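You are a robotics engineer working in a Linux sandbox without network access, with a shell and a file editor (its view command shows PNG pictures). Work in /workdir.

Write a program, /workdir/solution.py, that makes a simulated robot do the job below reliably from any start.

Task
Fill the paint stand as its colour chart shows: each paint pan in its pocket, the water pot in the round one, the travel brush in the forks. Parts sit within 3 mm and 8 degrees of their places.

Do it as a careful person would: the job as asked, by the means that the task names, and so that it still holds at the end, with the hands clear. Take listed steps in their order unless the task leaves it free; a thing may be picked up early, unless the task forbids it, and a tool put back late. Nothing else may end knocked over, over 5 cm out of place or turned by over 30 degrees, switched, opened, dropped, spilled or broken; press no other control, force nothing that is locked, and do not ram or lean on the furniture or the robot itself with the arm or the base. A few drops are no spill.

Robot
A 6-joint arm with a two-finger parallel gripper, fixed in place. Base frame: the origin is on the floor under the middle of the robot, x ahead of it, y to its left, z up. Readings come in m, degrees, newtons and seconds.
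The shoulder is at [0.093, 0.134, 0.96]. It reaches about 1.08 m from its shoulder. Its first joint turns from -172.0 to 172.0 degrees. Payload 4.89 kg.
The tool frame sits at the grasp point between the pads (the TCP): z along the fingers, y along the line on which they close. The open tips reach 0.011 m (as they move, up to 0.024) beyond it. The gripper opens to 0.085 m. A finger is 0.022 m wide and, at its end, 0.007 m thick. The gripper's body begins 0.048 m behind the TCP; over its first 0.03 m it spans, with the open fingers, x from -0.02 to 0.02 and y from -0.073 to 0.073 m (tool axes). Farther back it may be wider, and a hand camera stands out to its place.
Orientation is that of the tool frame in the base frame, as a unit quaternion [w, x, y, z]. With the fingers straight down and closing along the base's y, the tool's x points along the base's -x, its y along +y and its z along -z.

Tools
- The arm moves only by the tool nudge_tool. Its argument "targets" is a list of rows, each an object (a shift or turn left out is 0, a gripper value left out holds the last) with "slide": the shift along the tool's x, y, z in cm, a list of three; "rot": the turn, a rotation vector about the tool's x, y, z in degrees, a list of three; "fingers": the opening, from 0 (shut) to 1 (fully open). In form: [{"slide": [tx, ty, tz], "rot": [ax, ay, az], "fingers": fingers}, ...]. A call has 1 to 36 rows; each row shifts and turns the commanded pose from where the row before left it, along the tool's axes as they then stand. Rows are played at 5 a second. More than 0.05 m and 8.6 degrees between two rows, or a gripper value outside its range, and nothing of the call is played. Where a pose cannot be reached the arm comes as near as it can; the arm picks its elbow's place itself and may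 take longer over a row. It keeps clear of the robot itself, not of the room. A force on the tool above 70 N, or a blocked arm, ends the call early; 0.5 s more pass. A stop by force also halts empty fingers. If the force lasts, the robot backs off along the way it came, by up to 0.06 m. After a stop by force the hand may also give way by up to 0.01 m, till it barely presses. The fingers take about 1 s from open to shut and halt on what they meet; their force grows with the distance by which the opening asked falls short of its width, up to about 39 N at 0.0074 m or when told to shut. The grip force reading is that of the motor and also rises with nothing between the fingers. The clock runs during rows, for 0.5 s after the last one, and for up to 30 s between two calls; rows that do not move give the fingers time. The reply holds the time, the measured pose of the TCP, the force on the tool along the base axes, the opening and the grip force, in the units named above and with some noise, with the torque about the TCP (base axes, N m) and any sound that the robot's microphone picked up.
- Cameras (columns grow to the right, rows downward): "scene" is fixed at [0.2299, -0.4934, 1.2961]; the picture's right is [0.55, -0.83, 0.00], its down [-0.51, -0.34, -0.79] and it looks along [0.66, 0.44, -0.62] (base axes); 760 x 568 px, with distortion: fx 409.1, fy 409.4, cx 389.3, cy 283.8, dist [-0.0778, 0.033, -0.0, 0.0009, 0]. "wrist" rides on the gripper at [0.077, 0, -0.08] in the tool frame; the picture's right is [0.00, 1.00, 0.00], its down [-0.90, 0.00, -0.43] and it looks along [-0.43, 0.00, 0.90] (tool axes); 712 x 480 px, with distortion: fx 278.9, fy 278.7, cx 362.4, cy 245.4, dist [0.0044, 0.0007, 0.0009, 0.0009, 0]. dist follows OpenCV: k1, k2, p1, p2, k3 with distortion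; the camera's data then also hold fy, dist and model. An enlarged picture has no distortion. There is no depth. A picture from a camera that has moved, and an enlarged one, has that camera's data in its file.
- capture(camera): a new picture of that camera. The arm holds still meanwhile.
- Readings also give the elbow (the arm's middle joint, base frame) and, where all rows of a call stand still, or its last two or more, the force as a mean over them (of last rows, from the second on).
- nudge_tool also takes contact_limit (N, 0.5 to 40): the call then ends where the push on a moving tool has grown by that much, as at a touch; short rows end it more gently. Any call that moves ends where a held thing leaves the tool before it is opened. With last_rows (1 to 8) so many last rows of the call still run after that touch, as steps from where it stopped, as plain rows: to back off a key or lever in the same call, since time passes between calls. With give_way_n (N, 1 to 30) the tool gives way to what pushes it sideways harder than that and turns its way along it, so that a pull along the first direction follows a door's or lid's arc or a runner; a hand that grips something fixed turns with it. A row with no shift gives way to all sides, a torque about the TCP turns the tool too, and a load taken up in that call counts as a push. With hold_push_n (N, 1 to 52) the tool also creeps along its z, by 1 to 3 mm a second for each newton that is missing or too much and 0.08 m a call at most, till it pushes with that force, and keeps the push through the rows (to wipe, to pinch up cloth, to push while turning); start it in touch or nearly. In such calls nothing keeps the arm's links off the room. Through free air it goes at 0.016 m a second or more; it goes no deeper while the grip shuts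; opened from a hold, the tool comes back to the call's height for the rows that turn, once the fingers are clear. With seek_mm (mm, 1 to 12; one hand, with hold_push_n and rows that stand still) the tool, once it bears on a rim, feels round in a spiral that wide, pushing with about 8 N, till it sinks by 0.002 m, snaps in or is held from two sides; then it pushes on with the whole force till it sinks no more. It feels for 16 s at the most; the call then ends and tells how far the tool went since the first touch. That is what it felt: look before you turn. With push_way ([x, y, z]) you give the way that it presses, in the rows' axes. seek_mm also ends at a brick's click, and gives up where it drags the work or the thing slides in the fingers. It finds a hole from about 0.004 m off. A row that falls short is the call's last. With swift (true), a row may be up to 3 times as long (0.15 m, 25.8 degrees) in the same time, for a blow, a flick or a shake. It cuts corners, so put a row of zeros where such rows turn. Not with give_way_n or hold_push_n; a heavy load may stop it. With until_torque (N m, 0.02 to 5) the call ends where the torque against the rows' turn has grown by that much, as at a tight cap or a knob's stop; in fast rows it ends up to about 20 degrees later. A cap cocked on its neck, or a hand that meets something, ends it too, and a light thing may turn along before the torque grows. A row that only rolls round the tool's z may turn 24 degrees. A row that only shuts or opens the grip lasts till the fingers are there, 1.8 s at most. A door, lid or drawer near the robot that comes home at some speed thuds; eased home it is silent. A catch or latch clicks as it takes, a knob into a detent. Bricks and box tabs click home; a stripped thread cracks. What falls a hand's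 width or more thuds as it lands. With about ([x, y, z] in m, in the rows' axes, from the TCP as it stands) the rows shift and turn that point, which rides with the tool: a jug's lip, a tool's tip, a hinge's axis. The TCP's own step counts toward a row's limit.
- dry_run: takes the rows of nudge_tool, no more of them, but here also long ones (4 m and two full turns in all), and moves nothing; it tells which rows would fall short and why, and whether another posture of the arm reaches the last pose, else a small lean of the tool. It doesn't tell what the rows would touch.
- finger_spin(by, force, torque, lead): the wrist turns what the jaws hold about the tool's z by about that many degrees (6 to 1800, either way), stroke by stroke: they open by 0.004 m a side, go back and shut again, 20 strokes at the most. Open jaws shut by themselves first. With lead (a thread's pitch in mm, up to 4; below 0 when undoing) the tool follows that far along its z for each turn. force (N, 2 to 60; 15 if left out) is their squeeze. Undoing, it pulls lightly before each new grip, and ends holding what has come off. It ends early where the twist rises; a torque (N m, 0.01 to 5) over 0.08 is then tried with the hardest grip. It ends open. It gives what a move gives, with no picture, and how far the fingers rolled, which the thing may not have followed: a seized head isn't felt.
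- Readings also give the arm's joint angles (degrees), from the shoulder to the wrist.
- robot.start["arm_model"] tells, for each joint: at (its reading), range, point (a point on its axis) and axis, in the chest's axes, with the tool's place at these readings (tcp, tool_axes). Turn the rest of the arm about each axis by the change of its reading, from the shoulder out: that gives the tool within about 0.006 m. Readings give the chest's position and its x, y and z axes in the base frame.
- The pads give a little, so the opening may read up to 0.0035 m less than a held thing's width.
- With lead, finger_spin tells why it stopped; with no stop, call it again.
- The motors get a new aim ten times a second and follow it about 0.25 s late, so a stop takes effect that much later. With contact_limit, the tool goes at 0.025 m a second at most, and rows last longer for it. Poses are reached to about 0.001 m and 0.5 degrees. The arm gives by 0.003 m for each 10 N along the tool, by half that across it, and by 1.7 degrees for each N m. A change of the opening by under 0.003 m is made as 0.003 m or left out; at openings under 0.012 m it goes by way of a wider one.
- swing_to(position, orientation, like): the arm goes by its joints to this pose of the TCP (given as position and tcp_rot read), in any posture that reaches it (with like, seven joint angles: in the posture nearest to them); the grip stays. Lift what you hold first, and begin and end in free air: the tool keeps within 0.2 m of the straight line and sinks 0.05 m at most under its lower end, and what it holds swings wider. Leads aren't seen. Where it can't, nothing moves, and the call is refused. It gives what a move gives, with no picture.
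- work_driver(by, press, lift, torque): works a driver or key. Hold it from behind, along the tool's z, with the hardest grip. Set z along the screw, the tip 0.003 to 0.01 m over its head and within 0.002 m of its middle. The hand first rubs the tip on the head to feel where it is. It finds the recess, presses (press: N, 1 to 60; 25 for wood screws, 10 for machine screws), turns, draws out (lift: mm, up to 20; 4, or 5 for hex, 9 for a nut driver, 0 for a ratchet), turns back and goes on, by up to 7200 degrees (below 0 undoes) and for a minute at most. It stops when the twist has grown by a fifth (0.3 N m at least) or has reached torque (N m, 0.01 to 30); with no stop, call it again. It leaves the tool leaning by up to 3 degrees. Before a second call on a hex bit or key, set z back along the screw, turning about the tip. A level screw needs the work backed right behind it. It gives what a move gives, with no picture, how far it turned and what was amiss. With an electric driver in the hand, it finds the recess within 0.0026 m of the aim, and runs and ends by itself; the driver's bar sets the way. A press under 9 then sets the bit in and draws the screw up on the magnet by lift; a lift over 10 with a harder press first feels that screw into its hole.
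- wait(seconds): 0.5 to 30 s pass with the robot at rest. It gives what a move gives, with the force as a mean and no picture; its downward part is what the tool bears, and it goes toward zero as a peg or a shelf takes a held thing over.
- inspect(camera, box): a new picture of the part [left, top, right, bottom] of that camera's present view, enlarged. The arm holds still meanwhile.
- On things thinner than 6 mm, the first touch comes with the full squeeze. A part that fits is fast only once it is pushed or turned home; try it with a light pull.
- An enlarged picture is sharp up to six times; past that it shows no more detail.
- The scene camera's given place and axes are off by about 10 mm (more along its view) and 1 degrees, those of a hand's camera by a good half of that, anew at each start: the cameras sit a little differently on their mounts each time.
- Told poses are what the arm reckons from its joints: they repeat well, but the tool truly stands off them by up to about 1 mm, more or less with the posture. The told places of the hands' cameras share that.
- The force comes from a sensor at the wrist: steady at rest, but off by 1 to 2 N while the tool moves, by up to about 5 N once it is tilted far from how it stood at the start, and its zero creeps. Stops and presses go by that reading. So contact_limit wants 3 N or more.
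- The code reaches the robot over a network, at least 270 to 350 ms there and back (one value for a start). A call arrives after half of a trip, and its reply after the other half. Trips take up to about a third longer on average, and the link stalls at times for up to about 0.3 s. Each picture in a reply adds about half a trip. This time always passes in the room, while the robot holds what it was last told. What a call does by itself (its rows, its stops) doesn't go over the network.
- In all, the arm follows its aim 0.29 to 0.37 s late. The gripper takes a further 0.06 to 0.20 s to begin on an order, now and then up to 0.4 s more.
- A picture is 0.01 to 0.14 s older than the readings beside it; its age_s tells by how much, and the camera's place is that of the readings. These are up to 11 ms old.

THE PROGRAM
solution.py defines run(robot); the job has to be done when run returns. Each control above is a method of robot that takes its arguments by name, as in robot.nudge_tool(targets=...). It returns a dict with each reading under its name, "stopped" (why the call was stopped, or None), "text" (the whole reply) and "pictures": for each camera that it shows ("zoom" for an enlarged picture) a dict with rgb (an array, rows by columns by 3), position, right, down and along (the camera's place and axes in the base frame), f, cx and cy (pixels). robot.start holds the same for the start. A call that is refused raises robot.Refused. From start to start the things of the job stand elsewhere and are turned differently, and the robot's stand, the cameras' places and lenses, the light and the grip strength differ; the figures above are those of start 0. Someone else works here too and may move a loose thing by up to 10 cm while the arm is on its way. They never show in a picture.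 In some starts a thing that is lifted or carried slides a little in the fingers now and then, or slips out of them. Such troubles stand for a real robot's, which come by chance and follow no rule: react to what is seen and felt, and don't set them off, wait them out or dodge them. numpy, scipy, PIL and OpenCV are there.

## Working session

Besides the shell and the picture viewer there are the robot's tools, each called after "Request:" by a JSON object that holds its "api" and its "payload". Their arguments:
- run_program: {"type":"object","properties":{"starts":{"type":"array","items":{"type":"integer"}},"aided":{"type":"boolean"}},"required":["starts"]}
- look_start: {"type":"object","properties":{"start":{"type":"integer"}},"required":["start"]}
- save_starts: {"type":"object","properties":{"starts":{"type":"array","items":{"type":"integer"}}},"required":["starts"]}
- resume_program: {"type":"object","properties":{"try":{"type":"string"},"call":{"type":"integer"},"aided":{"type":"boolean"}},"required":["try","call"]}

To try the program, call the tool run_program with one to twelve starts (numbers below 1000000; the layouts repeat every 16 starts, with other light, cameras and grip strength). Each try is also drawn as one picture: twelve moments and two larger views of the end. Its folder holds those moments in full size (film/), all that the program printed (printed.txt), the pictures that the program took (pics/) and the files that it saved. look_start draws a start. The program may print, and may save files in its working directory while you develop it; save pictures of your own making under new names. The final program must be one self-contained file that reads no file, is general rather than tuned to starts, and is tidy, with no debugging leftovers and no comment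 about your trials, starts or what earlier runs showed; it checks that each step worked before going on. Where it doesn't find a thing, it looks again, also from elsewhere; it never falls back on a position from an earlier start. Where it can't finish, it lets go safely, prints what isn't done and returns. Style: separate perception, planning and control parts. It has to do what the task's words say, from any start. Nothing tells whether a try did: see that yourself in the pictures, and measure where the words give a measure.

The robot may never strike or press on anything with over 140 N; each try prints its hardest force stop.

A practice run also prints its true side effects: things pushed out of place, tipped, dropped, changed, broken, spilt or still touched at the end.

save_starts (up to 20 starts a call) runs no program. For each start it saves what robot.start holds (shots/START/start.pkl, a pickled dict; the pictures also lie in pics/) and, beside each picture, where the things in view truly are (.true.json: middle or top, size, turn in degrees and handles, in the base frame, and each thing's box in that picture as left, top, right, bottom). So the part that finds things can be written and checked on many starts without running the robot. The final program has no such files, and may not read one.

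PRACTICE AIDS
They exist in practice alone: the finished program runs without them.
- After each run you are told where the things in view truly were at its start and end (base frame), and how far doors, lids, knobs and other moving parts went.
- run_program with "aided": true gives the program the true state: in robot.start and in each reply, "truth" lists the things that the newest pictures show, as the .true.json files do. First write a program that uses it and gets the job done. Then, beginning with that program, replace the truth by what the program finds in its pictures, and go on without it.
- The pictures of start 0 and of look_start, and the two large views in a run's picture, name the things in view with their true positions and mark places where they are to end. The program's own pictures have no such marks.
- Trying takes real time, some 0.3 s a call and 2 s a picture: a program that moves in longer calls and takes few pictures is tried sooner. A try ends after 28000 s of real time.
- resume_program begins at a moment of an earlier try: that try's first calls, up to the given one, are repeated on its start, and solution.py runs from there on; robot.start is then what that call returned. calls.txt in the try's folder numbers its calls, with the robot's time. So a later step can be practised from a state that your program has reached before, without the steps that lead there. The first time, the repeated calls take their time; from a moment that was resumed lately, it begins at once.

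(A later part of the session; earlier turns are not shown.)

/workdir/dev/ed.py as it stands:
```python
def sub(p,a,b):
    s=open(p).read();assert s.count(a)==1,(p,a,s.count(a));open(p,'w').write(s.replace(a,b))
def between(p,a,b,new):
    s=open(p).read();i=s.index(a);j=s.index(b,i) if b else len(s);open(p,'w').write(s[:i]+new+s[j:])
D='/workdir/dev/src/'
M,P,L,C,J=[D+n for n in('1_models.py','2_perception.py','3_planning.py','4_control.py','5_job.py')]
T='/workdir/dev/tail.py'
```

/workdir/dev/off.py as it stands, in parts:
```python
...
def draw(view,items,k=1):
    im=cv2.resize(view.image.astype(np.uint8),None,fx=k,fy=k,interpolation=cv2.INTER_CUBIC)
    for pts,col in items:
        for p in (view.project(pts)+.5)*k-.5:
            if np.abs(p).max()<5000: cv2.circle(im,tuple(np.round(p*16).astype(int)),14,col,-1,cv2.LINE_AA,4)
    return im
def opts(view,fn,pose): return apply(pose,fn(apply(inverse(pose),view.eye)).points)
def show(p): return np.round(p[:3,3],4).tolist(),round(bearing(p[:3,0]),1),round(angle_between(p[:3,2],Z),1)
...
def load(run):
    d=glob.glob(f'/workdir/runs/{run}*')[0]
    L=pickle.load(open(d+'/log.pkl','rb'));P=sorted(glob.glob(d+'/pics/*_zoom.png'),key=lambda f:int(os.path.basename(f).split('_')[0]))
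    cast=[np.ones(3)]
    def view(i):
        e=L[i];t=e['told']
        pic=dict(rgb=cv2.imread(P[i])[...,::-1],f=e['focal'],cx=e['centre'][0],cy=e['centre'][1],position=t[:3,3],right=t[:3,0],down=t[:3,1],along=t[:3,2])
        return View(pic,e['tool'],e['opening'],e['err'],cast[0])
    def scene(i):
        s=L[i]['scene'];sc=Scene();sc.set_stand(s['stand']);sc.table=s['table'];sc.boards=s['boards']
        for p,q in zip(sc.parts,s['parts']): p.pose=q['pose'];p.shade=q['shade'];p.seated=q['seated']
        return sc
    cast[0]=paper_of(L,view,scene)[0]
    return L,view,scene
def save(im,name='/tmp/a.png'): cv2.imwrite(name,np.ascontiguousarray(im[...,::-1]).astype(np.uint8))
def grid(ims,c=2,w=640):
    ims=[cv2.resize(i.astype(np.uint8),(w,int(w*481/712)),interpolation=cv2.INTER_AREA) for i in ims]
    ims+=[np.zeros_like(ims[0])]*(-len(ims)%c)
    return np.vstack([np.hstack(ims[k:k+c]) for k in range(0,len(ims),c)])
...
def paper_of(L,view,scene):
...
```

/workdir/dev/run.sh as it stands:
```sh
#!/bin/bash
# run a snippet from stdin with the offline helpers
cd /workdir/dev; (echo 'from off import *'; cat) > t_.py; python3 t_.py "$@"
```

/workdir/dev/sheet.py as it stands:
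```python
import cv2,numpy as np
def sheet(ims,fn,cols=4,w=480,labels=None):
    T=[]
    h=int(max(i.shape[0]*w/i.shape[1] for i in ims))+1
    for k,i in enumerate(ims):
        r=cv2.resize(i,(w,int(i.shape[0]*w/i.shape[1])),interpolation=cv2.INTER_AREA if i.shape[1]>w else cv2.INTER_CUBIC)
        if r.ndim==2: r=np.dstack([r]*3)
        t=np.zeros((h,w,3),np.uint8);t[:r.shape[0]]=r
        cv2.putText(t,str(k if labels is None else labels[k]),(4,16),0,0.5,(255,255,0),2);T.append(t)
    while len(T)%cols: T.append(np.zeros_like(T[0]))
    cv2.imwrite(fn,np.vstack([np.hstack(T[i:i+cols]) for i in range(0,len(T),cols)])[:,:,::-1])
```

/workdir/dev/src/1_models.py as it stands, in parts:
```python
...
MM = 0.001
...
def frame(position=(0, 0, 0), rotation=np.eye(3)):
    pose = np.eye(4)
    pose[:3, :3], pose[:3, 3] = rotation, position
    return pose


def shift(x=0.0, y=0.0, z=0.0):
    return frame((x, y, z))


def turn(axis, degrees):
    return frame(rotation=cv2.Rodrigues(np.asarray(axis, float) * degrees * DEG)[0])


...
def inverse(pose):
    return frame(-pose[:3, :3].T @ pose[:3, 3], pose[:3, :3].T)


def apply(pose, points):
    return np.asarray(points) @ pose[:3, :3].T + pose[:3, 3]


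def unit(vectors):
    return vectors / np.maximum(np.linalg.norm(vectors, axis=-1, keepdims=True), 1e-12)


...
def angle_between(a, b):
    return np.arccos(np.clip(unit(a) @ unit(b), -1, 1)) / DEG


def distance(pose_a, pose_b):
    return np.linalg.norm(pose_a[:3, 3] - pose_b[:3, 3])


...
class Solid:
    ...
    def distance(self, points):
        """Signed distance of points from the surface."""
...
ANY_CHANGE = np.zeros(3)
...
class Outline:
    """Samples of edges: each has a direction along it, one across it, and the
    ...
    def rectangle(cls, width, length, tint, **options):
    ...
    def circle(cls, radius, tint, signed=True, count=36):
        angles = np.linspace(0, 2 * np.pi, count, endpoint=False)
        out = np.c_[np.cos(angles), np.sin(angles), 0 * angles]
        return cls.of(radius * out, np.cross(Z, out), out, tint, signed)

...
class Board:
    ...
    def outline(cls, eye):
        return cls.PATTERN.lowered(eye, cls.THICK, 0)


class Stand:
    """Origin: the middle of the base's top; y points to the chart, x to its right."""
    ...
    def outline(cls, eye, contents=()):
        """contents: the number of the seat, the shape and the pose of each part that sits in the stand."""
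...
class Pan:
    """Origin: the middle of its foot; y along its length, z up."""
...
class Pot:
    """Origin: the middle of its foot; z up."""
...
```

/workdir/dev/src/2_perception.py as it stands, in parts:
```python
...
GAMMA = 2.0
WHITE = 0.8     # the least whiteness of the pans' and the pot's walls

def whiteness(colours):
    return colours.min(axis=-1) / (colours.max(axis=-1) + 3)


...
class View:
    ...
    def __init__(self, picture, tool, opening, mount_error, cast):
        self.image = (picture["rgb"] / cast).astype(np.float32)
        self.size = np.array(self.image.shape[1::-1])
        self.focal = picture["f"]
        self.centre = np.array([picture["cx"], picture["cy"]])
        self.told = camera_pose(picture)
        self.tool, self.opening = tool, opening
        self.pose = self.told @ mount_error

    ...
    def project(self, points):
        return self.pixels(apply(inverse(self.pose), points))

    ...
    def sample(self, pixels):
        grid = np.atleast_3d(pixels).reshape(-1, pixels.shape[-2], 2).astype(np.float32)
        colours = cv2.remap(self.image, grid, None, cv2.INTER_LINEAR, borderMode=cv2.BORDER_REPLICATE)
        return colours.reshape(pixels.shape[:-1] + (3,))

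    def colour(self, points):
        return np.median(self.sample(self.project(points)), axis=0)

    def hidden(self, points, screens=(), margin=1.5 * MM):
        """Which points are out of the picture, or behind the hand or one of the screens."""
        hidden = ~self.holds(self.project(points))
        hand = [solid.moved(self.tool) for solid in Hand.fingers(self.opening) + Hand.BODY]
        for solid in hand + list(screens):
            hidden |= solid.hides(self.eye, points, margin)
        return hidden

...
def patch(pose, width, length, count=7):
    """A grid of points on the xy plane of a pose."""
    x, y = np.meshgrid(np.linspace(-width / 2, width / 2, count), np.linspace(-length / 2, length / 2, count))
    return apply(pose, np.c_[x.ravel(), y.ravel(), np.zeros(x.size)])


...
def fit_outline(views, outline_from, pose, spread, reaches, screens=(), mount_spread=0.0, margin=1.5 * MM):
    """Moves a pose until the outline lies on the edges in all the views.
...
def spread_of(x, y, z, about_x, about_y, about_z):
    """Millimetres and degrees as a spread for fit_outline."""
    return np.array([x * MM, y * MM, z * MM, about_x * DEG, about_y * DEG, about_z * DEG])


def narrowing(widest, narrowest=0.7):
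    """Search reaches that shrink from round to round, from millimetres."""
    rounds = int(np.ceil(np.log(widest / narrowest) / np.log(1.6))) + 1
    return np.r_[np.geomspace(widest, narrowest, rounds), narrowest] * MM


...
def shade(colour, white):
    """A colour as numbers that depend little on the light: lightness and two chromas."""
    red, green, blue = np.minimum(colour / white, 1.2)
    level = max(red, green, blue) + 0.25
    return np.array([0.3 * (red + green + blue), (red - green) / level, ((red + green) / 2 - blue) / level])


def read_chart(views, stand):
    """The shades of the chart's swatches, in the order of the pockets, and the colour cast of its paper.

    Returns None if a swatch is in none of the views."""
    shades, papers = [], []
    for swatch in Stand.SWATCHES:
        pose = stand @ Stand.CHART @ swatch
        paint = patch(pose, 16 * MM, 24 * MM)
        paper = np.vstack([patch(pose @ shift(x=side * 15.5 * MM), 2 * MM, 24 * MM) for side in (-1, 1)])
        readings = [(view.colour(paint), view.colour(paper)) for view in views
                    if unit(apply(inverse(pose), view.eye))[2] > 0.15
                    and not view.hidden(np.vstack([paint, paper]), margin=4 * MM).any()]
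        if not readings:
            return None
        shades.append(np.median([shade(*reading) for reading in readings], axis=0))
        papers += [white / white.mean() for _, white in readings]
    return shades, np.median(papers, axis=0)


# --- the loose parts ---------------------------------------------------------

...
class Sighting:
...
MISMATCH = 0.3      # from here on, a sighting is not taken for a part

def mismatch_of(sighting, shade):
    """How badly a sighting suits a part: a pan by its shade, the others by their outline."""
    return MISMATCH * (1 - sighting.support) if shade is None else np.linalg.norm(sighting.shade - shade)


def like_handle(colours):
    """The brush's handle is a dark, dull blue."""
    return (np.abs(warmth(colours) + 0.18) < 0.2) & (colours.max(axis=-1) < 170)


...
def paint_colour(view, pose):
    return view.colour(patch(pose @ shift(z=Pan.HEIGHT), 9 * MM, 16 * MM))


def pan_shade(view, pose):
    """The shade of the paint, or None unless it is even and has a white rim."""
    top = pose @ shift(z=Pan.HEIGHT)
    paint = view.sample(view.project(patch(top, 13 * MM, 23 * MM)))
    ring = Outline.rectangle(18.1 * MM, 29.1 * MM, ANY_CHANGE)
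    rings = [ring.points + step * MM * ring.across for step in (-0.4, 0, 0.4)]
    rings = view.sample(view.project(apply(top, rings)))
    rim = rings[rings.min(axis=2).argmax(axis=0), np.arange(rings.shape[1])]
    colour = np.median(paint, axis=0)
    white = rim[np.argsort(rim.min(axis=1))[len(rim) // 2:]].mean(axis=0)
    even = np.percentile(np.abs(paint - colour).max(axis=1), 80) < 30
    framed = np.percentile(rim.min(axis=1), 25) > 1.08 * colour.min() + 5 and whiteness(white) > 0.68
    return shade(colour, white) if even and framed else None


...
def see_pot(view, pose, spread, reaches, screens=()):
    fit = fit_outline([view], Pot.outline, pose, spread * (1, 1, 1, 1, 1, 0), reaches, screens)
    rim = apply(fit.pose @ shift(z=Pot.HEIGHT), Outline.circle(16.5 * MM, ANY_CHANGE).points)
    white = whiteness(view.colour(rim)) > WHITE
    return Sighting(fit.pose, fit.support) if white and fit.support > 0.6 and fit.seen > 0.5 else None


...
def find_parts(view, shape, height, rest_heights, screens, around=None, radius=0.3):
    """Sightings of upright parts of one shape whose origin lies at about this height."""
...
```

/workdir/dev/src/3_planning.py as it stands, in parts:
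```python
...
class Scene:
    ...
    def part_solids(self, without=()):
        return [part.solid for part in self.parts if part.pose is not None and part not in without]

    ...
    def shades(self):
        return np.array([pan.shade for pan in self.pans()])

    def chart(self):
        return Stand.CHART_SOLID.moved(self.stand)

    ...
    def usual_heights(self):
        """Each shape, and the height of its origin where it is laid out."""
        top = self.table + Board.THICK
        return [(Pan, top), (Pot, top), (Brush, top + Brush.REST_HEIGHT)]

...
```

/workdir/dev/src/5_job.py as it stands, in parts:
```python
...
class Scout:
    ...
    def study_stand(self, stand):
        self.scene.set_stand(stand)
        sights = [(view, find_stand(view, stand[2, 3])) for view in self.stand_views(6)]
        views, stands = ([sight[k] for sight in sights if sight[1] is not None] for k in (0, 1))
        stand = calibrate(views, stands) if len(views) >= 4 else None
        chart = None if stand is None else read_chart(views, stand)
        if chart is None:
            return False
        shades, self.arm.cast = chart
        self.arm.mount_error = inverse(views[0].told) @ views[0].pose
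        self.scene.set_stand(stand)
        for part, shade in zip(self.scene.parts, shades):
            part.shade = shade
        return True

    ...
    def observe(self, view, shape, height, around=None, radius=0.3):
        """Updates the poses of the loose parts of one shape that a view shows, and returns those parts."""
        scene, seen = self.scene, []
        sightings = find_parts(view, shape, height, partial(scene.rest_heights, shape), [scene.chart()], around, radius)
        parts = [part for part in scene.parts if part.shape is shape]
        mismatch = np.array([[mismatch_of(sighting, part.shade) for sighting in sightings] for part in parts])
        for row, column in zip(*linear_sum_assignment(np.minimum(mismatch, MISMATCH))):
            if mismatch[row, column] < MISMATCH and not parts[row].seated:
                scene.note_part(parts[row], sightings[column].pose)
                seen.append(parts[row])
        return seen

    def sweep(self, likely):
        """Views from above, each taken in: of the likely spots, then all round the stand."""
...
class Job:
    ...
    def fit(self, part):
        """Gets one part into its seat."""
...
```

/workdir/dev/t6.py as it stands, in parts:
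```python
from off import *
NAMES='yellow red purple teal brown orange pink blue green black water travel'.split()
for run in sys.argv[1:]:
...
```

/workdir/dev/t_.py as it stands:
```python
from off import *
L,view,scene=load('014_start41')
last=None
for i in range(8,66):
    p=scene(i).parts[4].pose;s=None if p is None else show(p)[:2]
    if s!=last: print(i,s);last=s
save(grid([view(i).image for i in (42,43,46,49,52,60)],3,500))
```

View /tmp/a.png

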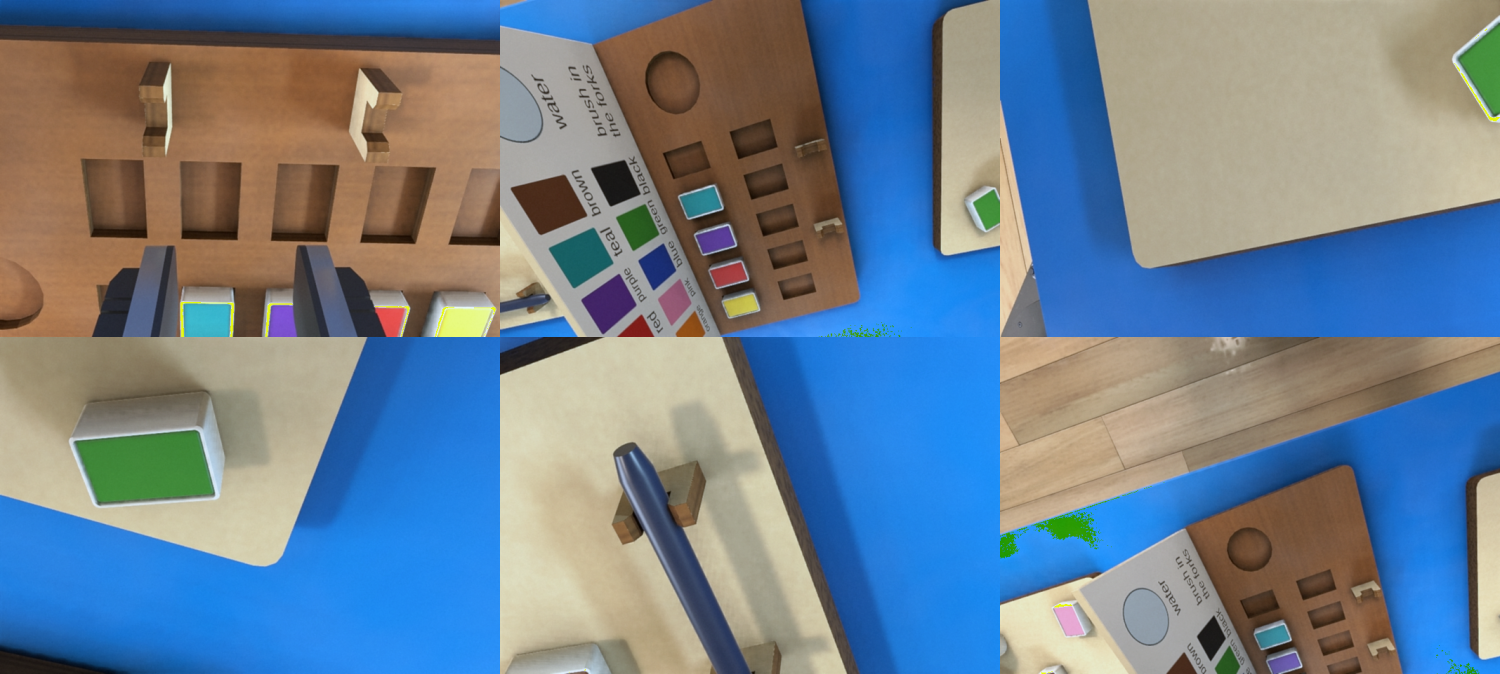

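```bash
cd /workdir && sed -i 's/view.image.astype(np.uint8)/np.clip(view.image,0,255).astype(np.uint8)/; s/cv2.resize(i.astype(np.uint8)/cv2.resize(np.clip(i,0,255).astype(np.uint8)/' dev/off.py && dev/run.sh <<'E'
L,view,scene=load('014_start41')
v=view(36);pose=scene(37).parts[4].pose
sc=scene(36)
for s in find_parts(v,Pan,sc.table+.016,partial(sc.rest_heights,Pan),[sc.chart()]):
    print(show(s.pose),s.support,s.shade.round(2),np.linalg.norm(s.shade-sc.shades(),axis=1).round(2))
save(draw(v,[(opts(v,partial(Pan.paint_outline,np.zeros(3)),pose),(0,255,0))],1))
for d in sorted(glob.glob('/workdir/runs/01[134]_*')):
    run=os.path.basename(d);L,view,scene=load(run+'' if not run.endswith(('start2','start4')) else run);cast=paper_of(L,view,scene)[0]
    sc=scene(10);v=view(8);v7=view(7)
    if not sc.boards or sc.parts[10].pose is None: continue
    out=[]
    for vv in (v7,v):
        for b in sc.boards:
            pts=patch(b,.15,.15,15);h=vv.hidden(pts,sc.part_solids()+[sc.chart()])
            if h.mean()<.5: c=vv.sample(vv.project(pts[~h]));out.append(('board',np.median(c,0).round().astype(int).tolist(),np.percentile(whiteness(c),[50,95]).round(2).tolist()))
        rim=apply(sc.parts[10].pose@shift(z=.032),Outline.circle(.0165,ANY_CHANGE).points)
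        if not vv.hidden(rim).any(): c=vv.colour(rim);out.append(('pot',c.round().astype(int).tolist(),round(float(whiteness(c)),2)))
    print(run[4:],out[-2:],out[0][2])
E
```

```text
([0.8297, -0.0709, 0.7638], np.float64(3.9), np.float64(0.0)) 1.0 [0.37 0.55 0.31] [0.56 0.02 0.73 1.16 0.33 0.26 0.47 1.01 0.91 0.63]
([0.7836, 0.0048, 0.7687], np.float64(34.0), np.float64(0.0)) 1.0 [ 0.5  -0.4  -0.22] [0.92 1.08 0.61 0.12 0.83 0.98 0.77 0.41 0.5  0.59]
([0.798, -0.0727, 0.7638], np.float64(3.7), np.float64(0.0)) 1.0 [ 0.42  0.2  -0.32] [0.89 0.71 0.03 0.66 0.59 0.76 0.45 0.33 0.8  0.46]
([0.7707, -0.0165, 0.7687], np.float64(6.1), np.float64(0.0)) 0.7833333333333333 [0.44 0.09 0.15] [0.43 0.49 0.5  0.69 0.25 0.38 0.35 0.65 0.47 0.3 ]
start10 [('board', [158, 147, 123], [0.76, 0.79]), ('pot', [174, 182, 189], 0.91)] [0.74, 0.8]
start12 [('board', [170, 146, 113], [0.67, 0.7]), ('pot', [198, 187, 182], 0.9)] [0.66, 0.69]
start2 [('board', [175, 157, 127], [0.71, 0.73]), ('pot', [209, 206, 205], 0.96)] [0.7, 0.73]
start4 [('board', [178, 155, 125], [0.69, 0.71]), ('pot', [201, 193, 194], 0.95)] [0.66, 0.7]
start17 [('board', [158, 148, 120], [0.74, 0.78]), ('pot', [211, 212, 211], 0.98)] [0.73, 0.76]
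start18 [('board', [188, 170, 136], [0.71, 0.73]), ('pot', [226, 222, 218], 0.95)] [0.68, 0.71]
start20 [('board', [181, 156, 125], [0.68, 0.71]), ('pot', [204, 195, 195], 0.94)] [0.67, 0.7]
start28 [('board', [188, 164, 130], [0.68, 0.71]), ('pot', [231, 221, 218], 0.93)] [0.66, 0.69]
start32 [('board', [201, 177, 142], [0.7, 0.72]), ('pot', [242, 234, 228], 0.93)] [0.68, 0.71]
start35 [('pot', [233, 249, 263], 0.87), ('board', [190, 183, 155], [0.81, 0.85])] [0.82, 0.86]
start37 [('pot', [231, 222, 215], 0.92), ('board', [191, 166, 129], [0.67, 0.69])] [0.69, 0.71]
start38 [('board', [189, 171, 140], [0.72, 0.75]), ('pot', [234, 232, 229], 0.97)] [0.72, 0.75]
start39 [('board', [164, 162, 142], [0.82, 0.87]), ('pot', [229, 240, 248], 0.91)] [0.8, 0.87]
start40 [('board', [154, 145, 119], [0.77, 0.79]), ('pot', [173, 179, 183], 0.93)] [0.76, 0.79]
start41 [('board', [170, 164, 140], [0.8, 0.85]), ('pot', [223, 234, 243], 0.9)] [0.78, 0.84]
start42 [('board', [163, 151, 123], [0.74, 0.77]), ('pot', [177, 181, 184], 0.95)] [0.75, 0.77]
start43 [('board', [211, 187, 150], [0.7, 0.73]), ('pot', [223, 220, 217], 0.96)] [0.66, 0.71]
start45 [('board', [156, 151, 131], [0.82, 0.85]), ('pot', [194, 205, 216], 0.89)] [0.82, 0.85]
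start46 [('board', [153, 135, 105], [0.68, 0.71]), ('pot', [173, 168, 165], 0.94)] [0.68, 0.71]
start47 [('board', [159, 148, 119], [0.74, 0.76]), ('pot', [190, 194, 195], 0.96)] [0.71, 0.75]
```

View /tmp/a.png

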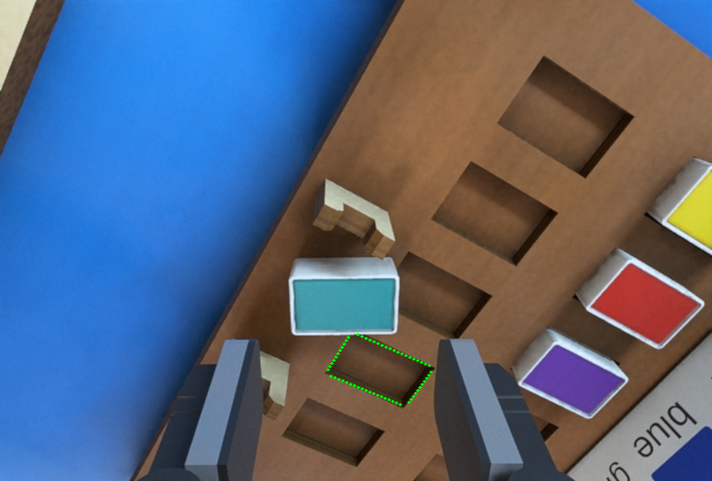

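```bash
cd /workdir/dev && python3 - <<'E'
from ed import *
between(P,'def read_chart','# --- the loose parts','''def read_chart(views, stand):
    """The shades of the chart's swatches in the order of the pockets, or None if one is not seen."""
    shades = []
    for swatch in Stand.SWATCHES:
        pose = stand @ Stand.CHART @ swatch
        paint = patch(pose, 16 * MM, 24 * MM)
        paper = np.vstack([patch(pose @ shift(x=side * 15.5 * MM), 2 * MM, 24 * MM) for side in (-1, 1)])
        readings = [shade(view.colour(paint), view.colour(paper)) for view in views
                    if unit(apply(inverse(pose), view.eye))[2] > 0.15
                    and not view.hidden(np.vstack([paint, paper]), margin=4 * MM).any()]
        if not readings:
            return None
        shades.append(np.median(readings, axis=0))
    return shades


''')
sub(J,"""        chart = None if stand is None else read_chart(views, stand)
        if chart is None:
            return False
        shades, self.arm.cast = chart
""","""        shades = None if stand is None else read_chart(views, stand)
        if shades is None:
            return False
""")
sub(P,'''        self.image = (picture["rgb"] / cast).astype(np.float32)''','''        self.image, self.cast = (picture["rgb"] / cast).astype(np.float32), cast''')
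sub(P,"WHITE = 0.8     # the least whiteness of the pans' and the pot's walls","WHITE = 0.85     # the least whiteness of the pans' and the pot's walls")
between(P,"    white = rim[np.argsort(rim.min","    return shade(colour, white) if even",'''    white = np.median(rim[np.argsort(rim.min(axis=1))[len(rim) // 2:]], axis=0)
    even = np.percentile(np.abs(paint - colour).max(axis=1), 80) < 25 + 0.12 * colour.max()
    framed = np.percentile(rim.min(axis=1), 25) > 1.08 * colour.min() + 5 and whiteness(white) > 0.7
''')
sub(P,'''def pan_shade(view, pose):''','''def pot_colour(view, pose):
    return view.colour(apply(pose @ shift(z=Pot.HEIGHT), Outline.circle(16.5 * MM, ANY_CHANGE).points))


def colour_cast(view, pot):
    """The tint of light and camera, from the white rim of the pot at this pose."""
    rim = pot_colour(view, pot) * view.cast
    return rim / rim.mean()


def pan_shade(view, pose):''')
between(P,"    rim = apply(fit.pose @ shift(z=Pot.HEIGHT)","    return Sighting(fit.pose, fit.support) if white","    white = whiteness(pot_colour(view, fit.pose)) > 0.78\n")
sub(J,'''                seen.append(parts[row])
''','''                seen.append(parts[row])
        if shape is Pot and seen:
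            self.arm.cast = colour_cast(view, seen[0].pose)
''')
sub('/workdir/dev/off.py',"    cast[0]=paper_of(L,view,scene)[0]\n","""    for i in range(7,12):
        p=scene(i+1).parts[10].pose
        if p is not None: cast[0]=colour_cast(view(i),p);break
""")
E
cat > /workdir/dev/t7.py <<'E'
# all pan/pot/brush sightings in all logged views against the truth
from off import *
NAMES='yellow red purple teal brown orange pink blue green black water travel'.split()
for run in sys.argv[1:]:
  L,view,scene=load(run);n=ms=0;worst=0
  for i in range(7,len(L),3):
    v=view(i);sc=scene(i);tr={k:t for k,nm in enumerate(NAMES) for t in L[i]['truth'] if t['name'].startswith(nm)}
    got=set()
    for shape,h in sc.usual_heights()[:2]:
      for s in find_parts(v,shape,h,partial(sc.rest_heights,shape),[sc.chart()]):
        d=[mismatch_of(s,p.shade) for p in sc.parts if p.shape is shape];k=int(np.argmin(d))+(10 if shape is Pot else 0)
        c=apply(s.pose,shape.SOLID.pose[:3,3])
        if min(d)>=MISMATCH: continue
        if k in tr and np.linalg.norm(c-tr[k]['centre'])<.02: got.add(k);n+=1;worst=max(worst,min(d))
        else: print('FALSE',run,i,NAMES[k],np.round(c,3),round(min(d),2),round(s.support,2),k in tr and tr[k]['centre'],flush=True)
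    for k,t in tr.items():
      if k<10 and k not in got and t['tilt']<3 and abs(t['centre'][2]-.772)<.001:
        top=frame(np.array(t['centre'])+Z*.0065)@turn(Z,t['yaw'])
        if not v.hidden(patch(top,.026,.037),[sc.chart()]+[p.solid for p in sc.parts[10:] if p.pose is not None]).any() and np.linalg.norm(v.eye-top[:3,3])<.33 and angle_between(v.eye-top[:3,3],Z)<40: ms+=1;print('miss',run,i,NAMES[k],round(angle_between(v.eye-top[:3,3],Z)),flush=True)
  print(run,'seen',n,'missed',ms,'worst mismatch',round(worst,2),'cast',v.cast.round(2),flush=True)
E
cd /workdir/dev; (python3 t7.py 014_start32 014_start35 014_start37 014_start38 014_start39 014_start40 013_start17 > /tmp/o1 2>&1 & python3 t7.py 014_start41 014_start42 014_start43 014_start45 014_start46 014_start47 013_start18 > /tmp/o2 2>&1; wait); cat /tmp/o1 /tmp/o2 | cut -c1-150
```

```text
FALSE 014_start32 10 brown [ 0.741 -0.072  0.775] 0.15 0.82 [0.812, -0.301, 0.772]
FALSE 014_start32 10 brown [ 0.762 -0.138  0.775] 0.07 0.97 [0.812, -0.301, 0.772]
014_start32 seen 62 missed 0 worst mismatch 0.19 cast [1.04 1.   0.95]
miss 014_start35 19 black 21
FALSE 014_start35 67 pink [0.834 0.006 0.771] 0.16 1.0 [0.818, 0.056, 0.77]
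FALSE 014_start35 70 pink [0.835 0.006 0.771] 0.11 1.0 [0.818, 0.056, 0.77]
014_start35 seen 46 missed 1 worst mismatch 0.28 cast [1.03 1.01 0.96]
FALSE 014_start37 13 brown [0.828 0.022 0.777] 0.07 0.79 [0.77, -0.197, 0.772]
FALSE 014_start37 43 black [0.755 0.038 0.788] 0.17 0.98 [0.775, 0.315, 0.772]
FALSE 014_start37 49 brown [0.873 0.054 0.769] 0.11 0.79 [0.755, 0.041, 0.771]
miss 014_start37 64 pink 36
014_start37 seen 58 missed 1 worst mismatch 0.19 cast [0.99 1.01 1.  ]
FALSE 014_start38 16 brown [0.649 0.105 0.785] 0.17 1.0 [0.734, -0.19, 0.772]
FALSE 014_start38 25 brown [0.714 0.048 0.775] 0.08 0.97 [0.734, -0.19, 0.772]
FALSE 014_start38 31 black [0.741 0.107 0.787] 0.25 0.85 [0.676, 0.293, 0.772]
FALSE 014_start38 37 black [0.772 0.108 0.785] 0.15 1.0 [0.676, 0.293, 0.772]
FALSE 014_start38 52 black [0.712 0.055 0.787] 0.22 0.97 [0.676, 0.293, 0.772]
014_start38 seen 60 missed 0 worst mismatch 0.12 cast [0.98 1.   1.02]
FALSE 014_start39 25 pink [ 0.851 -0.048  0.77 ] 0.14 1.0 [0.698, -0.246, 0.772]
FALSE 014_start39 25 brown [ 0.743 -0.034  0.776] 0.09 0.82 [0.748, -0.045, 0.812]
FALSE 014_start39 28 pink [ 0.851 -0.048  0.771] 0.11 0.92 [0.698, -0.246, 0.772]
FALSE 014_start39 40 yellow [0.859 0.012 0.771] 0.27 1.0 [0.879, -0.034, 0.77]
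FALSE 014_start39 43 yellow [0.859 0.012 0.77 ] 0.26 1.0 [0.879, -0.034, 0.77]
FALSE 014_start39 55 pink [0.859 0.012 0.771] 0.27 1.0 [0.831, 0.0, 0.77]
014_start39 seen 44 missed 0 worst mismatch 0.29 cast [1.05 1.   0.95]
FALSE 014_start40 10 brown [ 0.796 -0.006  0.783] 0.05 0.83 [0.873, -0.241, 0.772]
FALSE 014_start40 16 brown [ 0.826 -0.013  0.777] 0.06 0.87 [0.873, -0.241, 0.772]
FALSE 014_start40 31 brown [ 0.914 -0.043  0.777] 0.06 0.82 [0.918, -0.031, 0.814]
014_start40 seen 60 missed 0 worst mismatch 0.12 cast [0.99 1.01 1.  ]
FALSE 013_start17 91 brown [ 0.802 -0.149  0.775] 0.07 0.98 [0.746, -0.148, 0.811]
013_start17 seen 112 missed 0 worst mismatch 0.21 cast [1.03 1.01 0.96]
FALSE 014_start41 13 brown [ 0.842 -0.065  0.768] 0.06 0.78 [0.759, -0.292, 0.772]
FALSE 014_start41 103 pink [ 0.829 -0.07   0.771] 0.21 1.0 [0.825, -0.018, 0.77]
014_start41 seen 71 missed 0 worst mismatch 0.24 cast [1.05 1.02 0.93]
FALSE 014_start42 25 orange [0.935 0.031 0.776] 0.22 0.87 [0.895, -0.354, 0.772]
014_start42 seen 65 missed 0 worst mismatch 0.21 cast [1.01 1.   0.99]
FALSE 014_start43 10 brown [0.826 0.009 0.776] 0.15 1.0 [0.836, -0.192, 0.772]
FALSE 014_start43 13 brown [0.801 0.054 0.782] 0.12 0.75 [0.836, -0.192, 0.772]
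FALSE 014_start43 25 brown [0.887 0.021 0.776] 0.09 0.95 [0.836, -0.192, 0.772]
014_start43 seen 63 missed 0 worst mismatch 0.2 cast [0.99 1.01 1.  ]
FALSE 014_start45 31 brown [ 0.925 -0.073  0.771] 0.24 1.0 [0.823, -0.357, 0.772]
FALSE 014_start45 37 black [ 0.836 -0.102  0.787] 0.14 0.97 [0.787, 0.14, 0.772]
FALSE 014_start45 70 pink [ 0.924 -0.073  0.771] 0.17 1.0 [0.91, -0.024, 0.77]
FALSE 014_start45 73 pink [ 0.924 -0.073  0.771] 0.12 1.0 [0.91, -0.024, 0.77]
014_start45 seen 48 missed 0 worst mismatch 0.28 cast [1.03 1.   0.97]
FALSE 014_start46 28 black [0.823 0.038 0.786] 0.14 0.8 [0.776, 0.293, 0.772]
014_start46 seen 53 missed 0 worst mismatch 0.15 cast [1.05 0.99 0.97]
FALSE 014_start47 10 brown [0.807 0.027 0.776] 0.06 0.82 [0.832, -0.295, 0.772]
FALSE 014_start47 25 brown [ 0.823 -0.065  0.783] 0.1 0.98 [0.832, -0.295, 0.772]
FALSE 014_start47 37 brown [0.812 0.028 0.787] 0.15 1.0 [0.888, -0.083, 0.77]
014_start47 seen 48 missed 0 worst mismatch 0.17 cast [0.99 0.99 1.02]
FALSE 013_start18 16 brown [ 0.773 -0.092  0.776] 0.09 1.0 [0.807, -0.266, 0.772]
FALSE 013_start18 31 brown [ 0.863 -0.071  0.776] 0.17 0.82 [0.807, -0.266, 0.772]
013_start18 seen 85 missed 0 worst mismatch 0.13 cast [1.04 1.01 0.96]
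```

```bash
cd /workdir && dev/run.sh <<'E'
ims=[]
for run,i,c in (('014_start32',10,(0.762,-0.138,0.775)),('014_start38',25,(0.714,0.048,0.775)),('014_start43',10,(0.826,0.009,0.776)),('013_start18',16,(0.773,-0.092,0.776)),('014_start35',70,(0.835,0.006,0.771)),('014_start39',25,(0.851,-0.048,0.77)),('014_start38',37,(0.772,0.108,0.785)),('014_start39',40,(0.859,0.012,0.771))):
    L,view,scene=load(run);v=view(i);sc=scene(i)
    s=min(find_parts(v,Pan,sc.table+.016,partial(sc.rest_heights,Pan),[sc.chart()]),key=lambda s:np.linalg.norm(s.pose[:3,3]+Z*.0065-c))
    ims.append(draw(v,[(opts(v,partial(Pan.paint_outline,np.zeros(3)),s.pose),(0,255,0))],1))
save(grid(ims,4,420))
E
```

```text
(no output)
```

View /tmp/a.png

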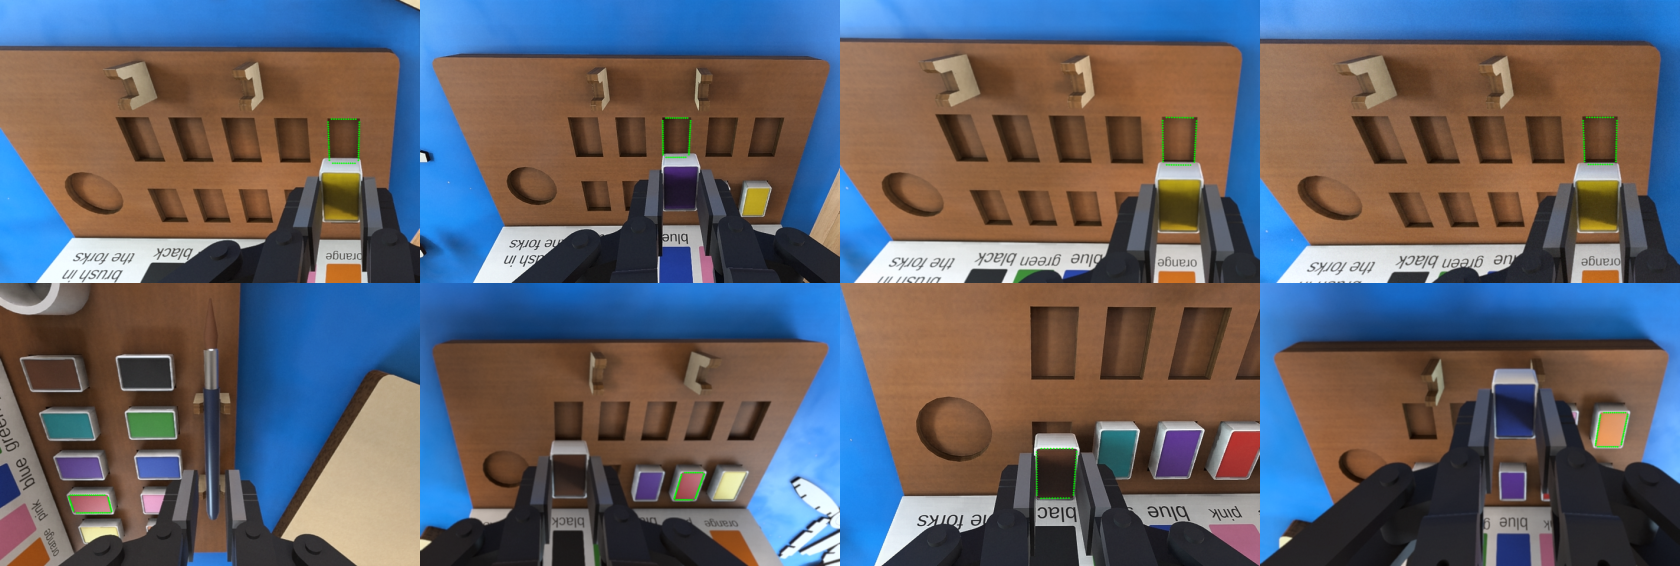

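```bash
cd /workdir/dev && python3 - <<'E'
from ed import *
sub(P,"framed = np.percentile(rim.min(axis=1), 25) > 1.08 * colour.min() + 5 and whiteness(white) > 0.7","framed = np.percentile(rim.min(axis=1), 25) > 1.08 * colour.min() + 5 and np.percentile(whiteness(rim), 40) > 0.58")
between(P,"def mismatch_of","def like_handle",'''def mismatch_of(sighting, shade, last_seen=None):
    """How badly a sighting suits a part: a pan by its shade, the others by their outline.

    Glare changes shades, so it also counts how far the part would have had to move."""
    mismatch = MISMATCH * (1 - sighting.support) if shade is None else np.linalg.norm(sighting.shade - shade)
    moved = 0.05 if last_seen is None else distance(sighting.pose, last_seen)
    return 0.4 * mismatch if moved < 6 * MM else mismatch + 0.15 * (moved > 0.12)


''')
sub(J,'''        parts = [part for part in scene.parts if part.shape is shape]
        mismatch = np.array([[mismatch_of(sighting, part.shade) for sighting in sightings] for part in parts])
''','''        parts = [part for part in scene.parts if part.shape is shape]
        sightings = [sighting for sighting in sightings
                     if all(distance(sighting.pose, part.pose) > 8 * MM for part in parts if part.seated)]
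        mismatch = np.array([[mismatch_of(sighting, part.shade, part.pose) for sighting in sightings]
                             for part in parts])
''')
E
cat > /workdir/dev/t8.py <<'E'
from off import *
NAMES='yellow red purple teal brown orange pink blue green black water travel'.split()
W=[]
for run in sys.argv[1:]:
  L,view,scene=load(run)
  for i in range(7,len(L)):
    if L[i]['scene'].get('load') and i%4: continue
    v=view(i);sc=scene(i)
    for k,nm in enumerate(NAMES[:10]):
      for t in L[i]['truth']:
        if t['name'].startswith(nm) and t['tilt']<3 and t['centre'][2]<.774:
          pose=frame(np.array(t['centre'])-Z*.0062)@turn(Z,t['yaw'])
          if v.hidden(patch(pose@shift(z=.013),.022,.033),[sc.chart()]+[p.solid for p in sc.parts[10:] if p.pose is not None]).any() or np.linalg.norm(v.eye-pose[:3,3])>.36: continue
          fit=fit_outline([v],partial(Pan.paint_outline,paint_colour(v,pose)),pose,spread_of(9,9,15,0,0,8),narrowing(2.5,.8),[sc.chart()],margin=0.)
          if fit.support<.75: continue
          top=fit.pose@shift(z=.013);ring = Outline.rectangle(18.1 * MM, 29.1 * MM, ANY_CHANGE)
          rings = v.sample(v.project(apply(top,[ring.points + step * MM * ring.across for step in (-0.4, 0, 0.4)])))
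          rim = rings[rings.min(axis=2).argmax(axis=0), np.arange(rings.shape[1])]
          sh=pan_shade(v,fit.pose)
          W.append((np.percentile(whiteness(rim),40),sh is None,9 if sh is None else np.linalg.norm(sh-sc.parts[k].shade),k,t['centre'][2]>.7715))
W=np.array(W,float);print(len(W),'whiteness pct',np.percentile(W[:,0],[0,.5,1,5,50]).round(2),'none',W[:,1].sum(),'mismatch loose',np.percentile(W[(W[:,2]<9)&(W[:,4]>0),2],[50,90,99,100]).round(2),'seated',np.percentile(W[(W[:,2]<9)&(W[:,4]==0),2],[50,90,99,100]).round(2))
print(W[W[:,1]>0].round(2))
E
cd /workdir/dev; (python3 t8.py 014_start32 014_start35 014_start37 014_start38 014_start39 014_start40 > /tmp/o1 2>&1 & python3 t8.py 014_start41 014_start42 014_start43 014_start45 014_start46 014_start47 > /tmp/o2 2>&1; wait); cat /tmp/o1 /tmp/o2 | cut -c1-170;  (python3 t7.py 014_start32 014_start38 014_start40 | grep -v pink > /tmp/o1 2>&1 & python3 t6.py 013_start17 013_start28 | grep "^  " | grep -v "true \[\]" > /tmp/o2 2>&1; wait); cat /tmp/o1 /tmp/o2 | cut -c1-150
```

```text
465 whiteness pct [0.81 0.82 0.84 0.88 0.94] none 4.0 mismatch loose [0.05 0.11 0.17 0.19] seated [0.05 0.14 0.29 0.49]
[[0.91 1.   9.   1.   0.  ]
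 [0.96 1.   9.   6.   1.  ]
 [0.91 1.   9.   6.   1.  ]
 [0.93 1.   9.   6.   0.  ]]
520 whiteness pct [0.48 0.68 0.69 0.84 0.94] none 10.0 mismatch loose [0.05 0.12 0.21 0.22] seated [0.07 0.15 0.24 0.46]
[[0.92 1.   9.   6.   0.  ]
 [0.73 1.   9.   2.   1.  ]
 [0.69 1.   9.   6.   1.  ]
 [0.89 1.   9.   6.   0.  ]
 [0.91 1.   9.   6.   0.  ]
 [0.92 1.   9.   2.   0.  ]
 [0.84 1.   9.   6.   0.  ]
 [0.57 1.   9.   0.   0.  ]
 [0.48 1.   9.   5.   0.  ]
 [0.68 1.   9.   6.   0.  ]]
FALSE 014_start32 10 brown [ 0.741 -0.072  0.775] 0.15 0.82 [0.812, -0.301, 0.772]
014_start32 seen 62 missed 0 worst mismatch 0.19 cast [1.04 1.   0.95]
FALSE 014_start38 16 brown [0.649 0.105 0.785] 0.17 1.0 [0.734, -0.19, 0.772]
FALSE 014_start38 31 black [0.741 0.107 0.787] 0.25 0.85 [0.676, 0.293, 0.772]
FALSE 014_start38 37 black [0.772 0.108 0.785] 0.15 1.0 [0.676, 0.293, 0.772]
FALSE 014_start38 52 black [0.712 0.055 0.787] 0.22 0.97 [0.676, 0.293, 0.772]
014_start38 seen 60 missed 0 worst mismatch 0.12 cast [0.98 1.   1.02]
014_start40 seen 60 missed 0 worst mismatch 0.12 cast [0.99 1.01 1.  ]
     start17 23 purple true [(155.0, 180)] got ([0.5, -0.6, -0.6], 178, False)
     start17 31 purple true [(155.0, 180)] got ([0.5, -0.6, -0.5], 178, False)
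     start17 49 purple true [(155.0, 180)] got ([0.6, -0.6, -0.7], 178, False)
     start17 60 purple true [(155.0, 180)] got ([0.4, -0.7, -0.6], 178, False)
     start17 64 purple true [(155.0, 180)] got ([0.4, -0.7, -0.5], 178, False)
     start17 69 purple true [(155.0, 89)] got ([0.7, -0.6, -0.9], 88, False)
     start17 74 purple true [(155.0, 0)] got ([0.4, -0.0, 0.6], 2, 'purple')
     start17 79 purple true [(157.0, 0)] got ([0.1, -0.7, 0.5], 1, 'purple')
     start17 99 orange true [(48.0, 0)] got ([-0.2, -0.9, 0.7], 1, 'orange')
     start17 115 blue true [(111.0, 0)] got ([0.3, -0.5, 0.3], 1, 'blue')
     start17 139 travel true [(-90.0, 6)] got ([0.3, 0.2, -0.6], 0, False)
     start17 144 travel true [(-89.0, 9)] got ([0.1, 0.4, -1.4], 0, False)
     start28 23 purple true [(-61.0, 89)] got ([-0.2, -0.3, 0.4], 89, False)
     start28 28 purple true [(-31.0, 0)] got ([0.1, 0.1, 1.5], 3, 'purple')
     start28 38 yellow true [(76.0, 180)] got ([-0.2, 0.1, 0.6], 180, False)
     start28 47 yellow true [(106.0, 180)] got ([-0.5, 0.0, -0.2], 172, False)
     start28 52 yellow true [(165.0, 89)] got ([0.4, -0.3, 0.4], 88, False)
     start28 57 yellow true [(165.0, 89)] got ([-0.0, -0.2, 0.2], 88, False)
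     start28 62 yellow true [(165.0, 0)] got ([-0.4, -0.1, 1.2], 2, 'yellow')
     start28 67 yellow true [(-134.0, 85)] got ([-0.4, -0.4, -0.6], 85, 'yellow')
     start28 73 red true [(-59.0, 89)] got ([-0.1, -0.2, 0.9], 88, False)
     start28 78 red true [(31.0, 89)] got ([-0.2, -0.2, 0.7], 90, False)
     start28 83 red true [(-31.0, 0)] got ([-0.1, -0.0, 1.4], 3, 'red')
     start28 132 water true [(-51.0, 45)] got ([0.1, -0.0, 0.4], 45, False)
     start28 141 water true [(-51.0, 45)] got ([0.0, 0.0, 0.4], 44, False)
     start28 251 travel true [(-90.0, 7)] got ([0.1, 0.7, 0.8], 0, False)
     start28 256 travel true [(4.0, 8)] got ([-1.7, 0.1, 0.1], 0, False)
     start28 293 water true [(-52.0, 45)] got ([-0.2, -0.3, 0.7], 45, False)
     start28 298 water true [(-118.0, 0)] got ([0.1, -0.2, 0.5], 1, False)
```

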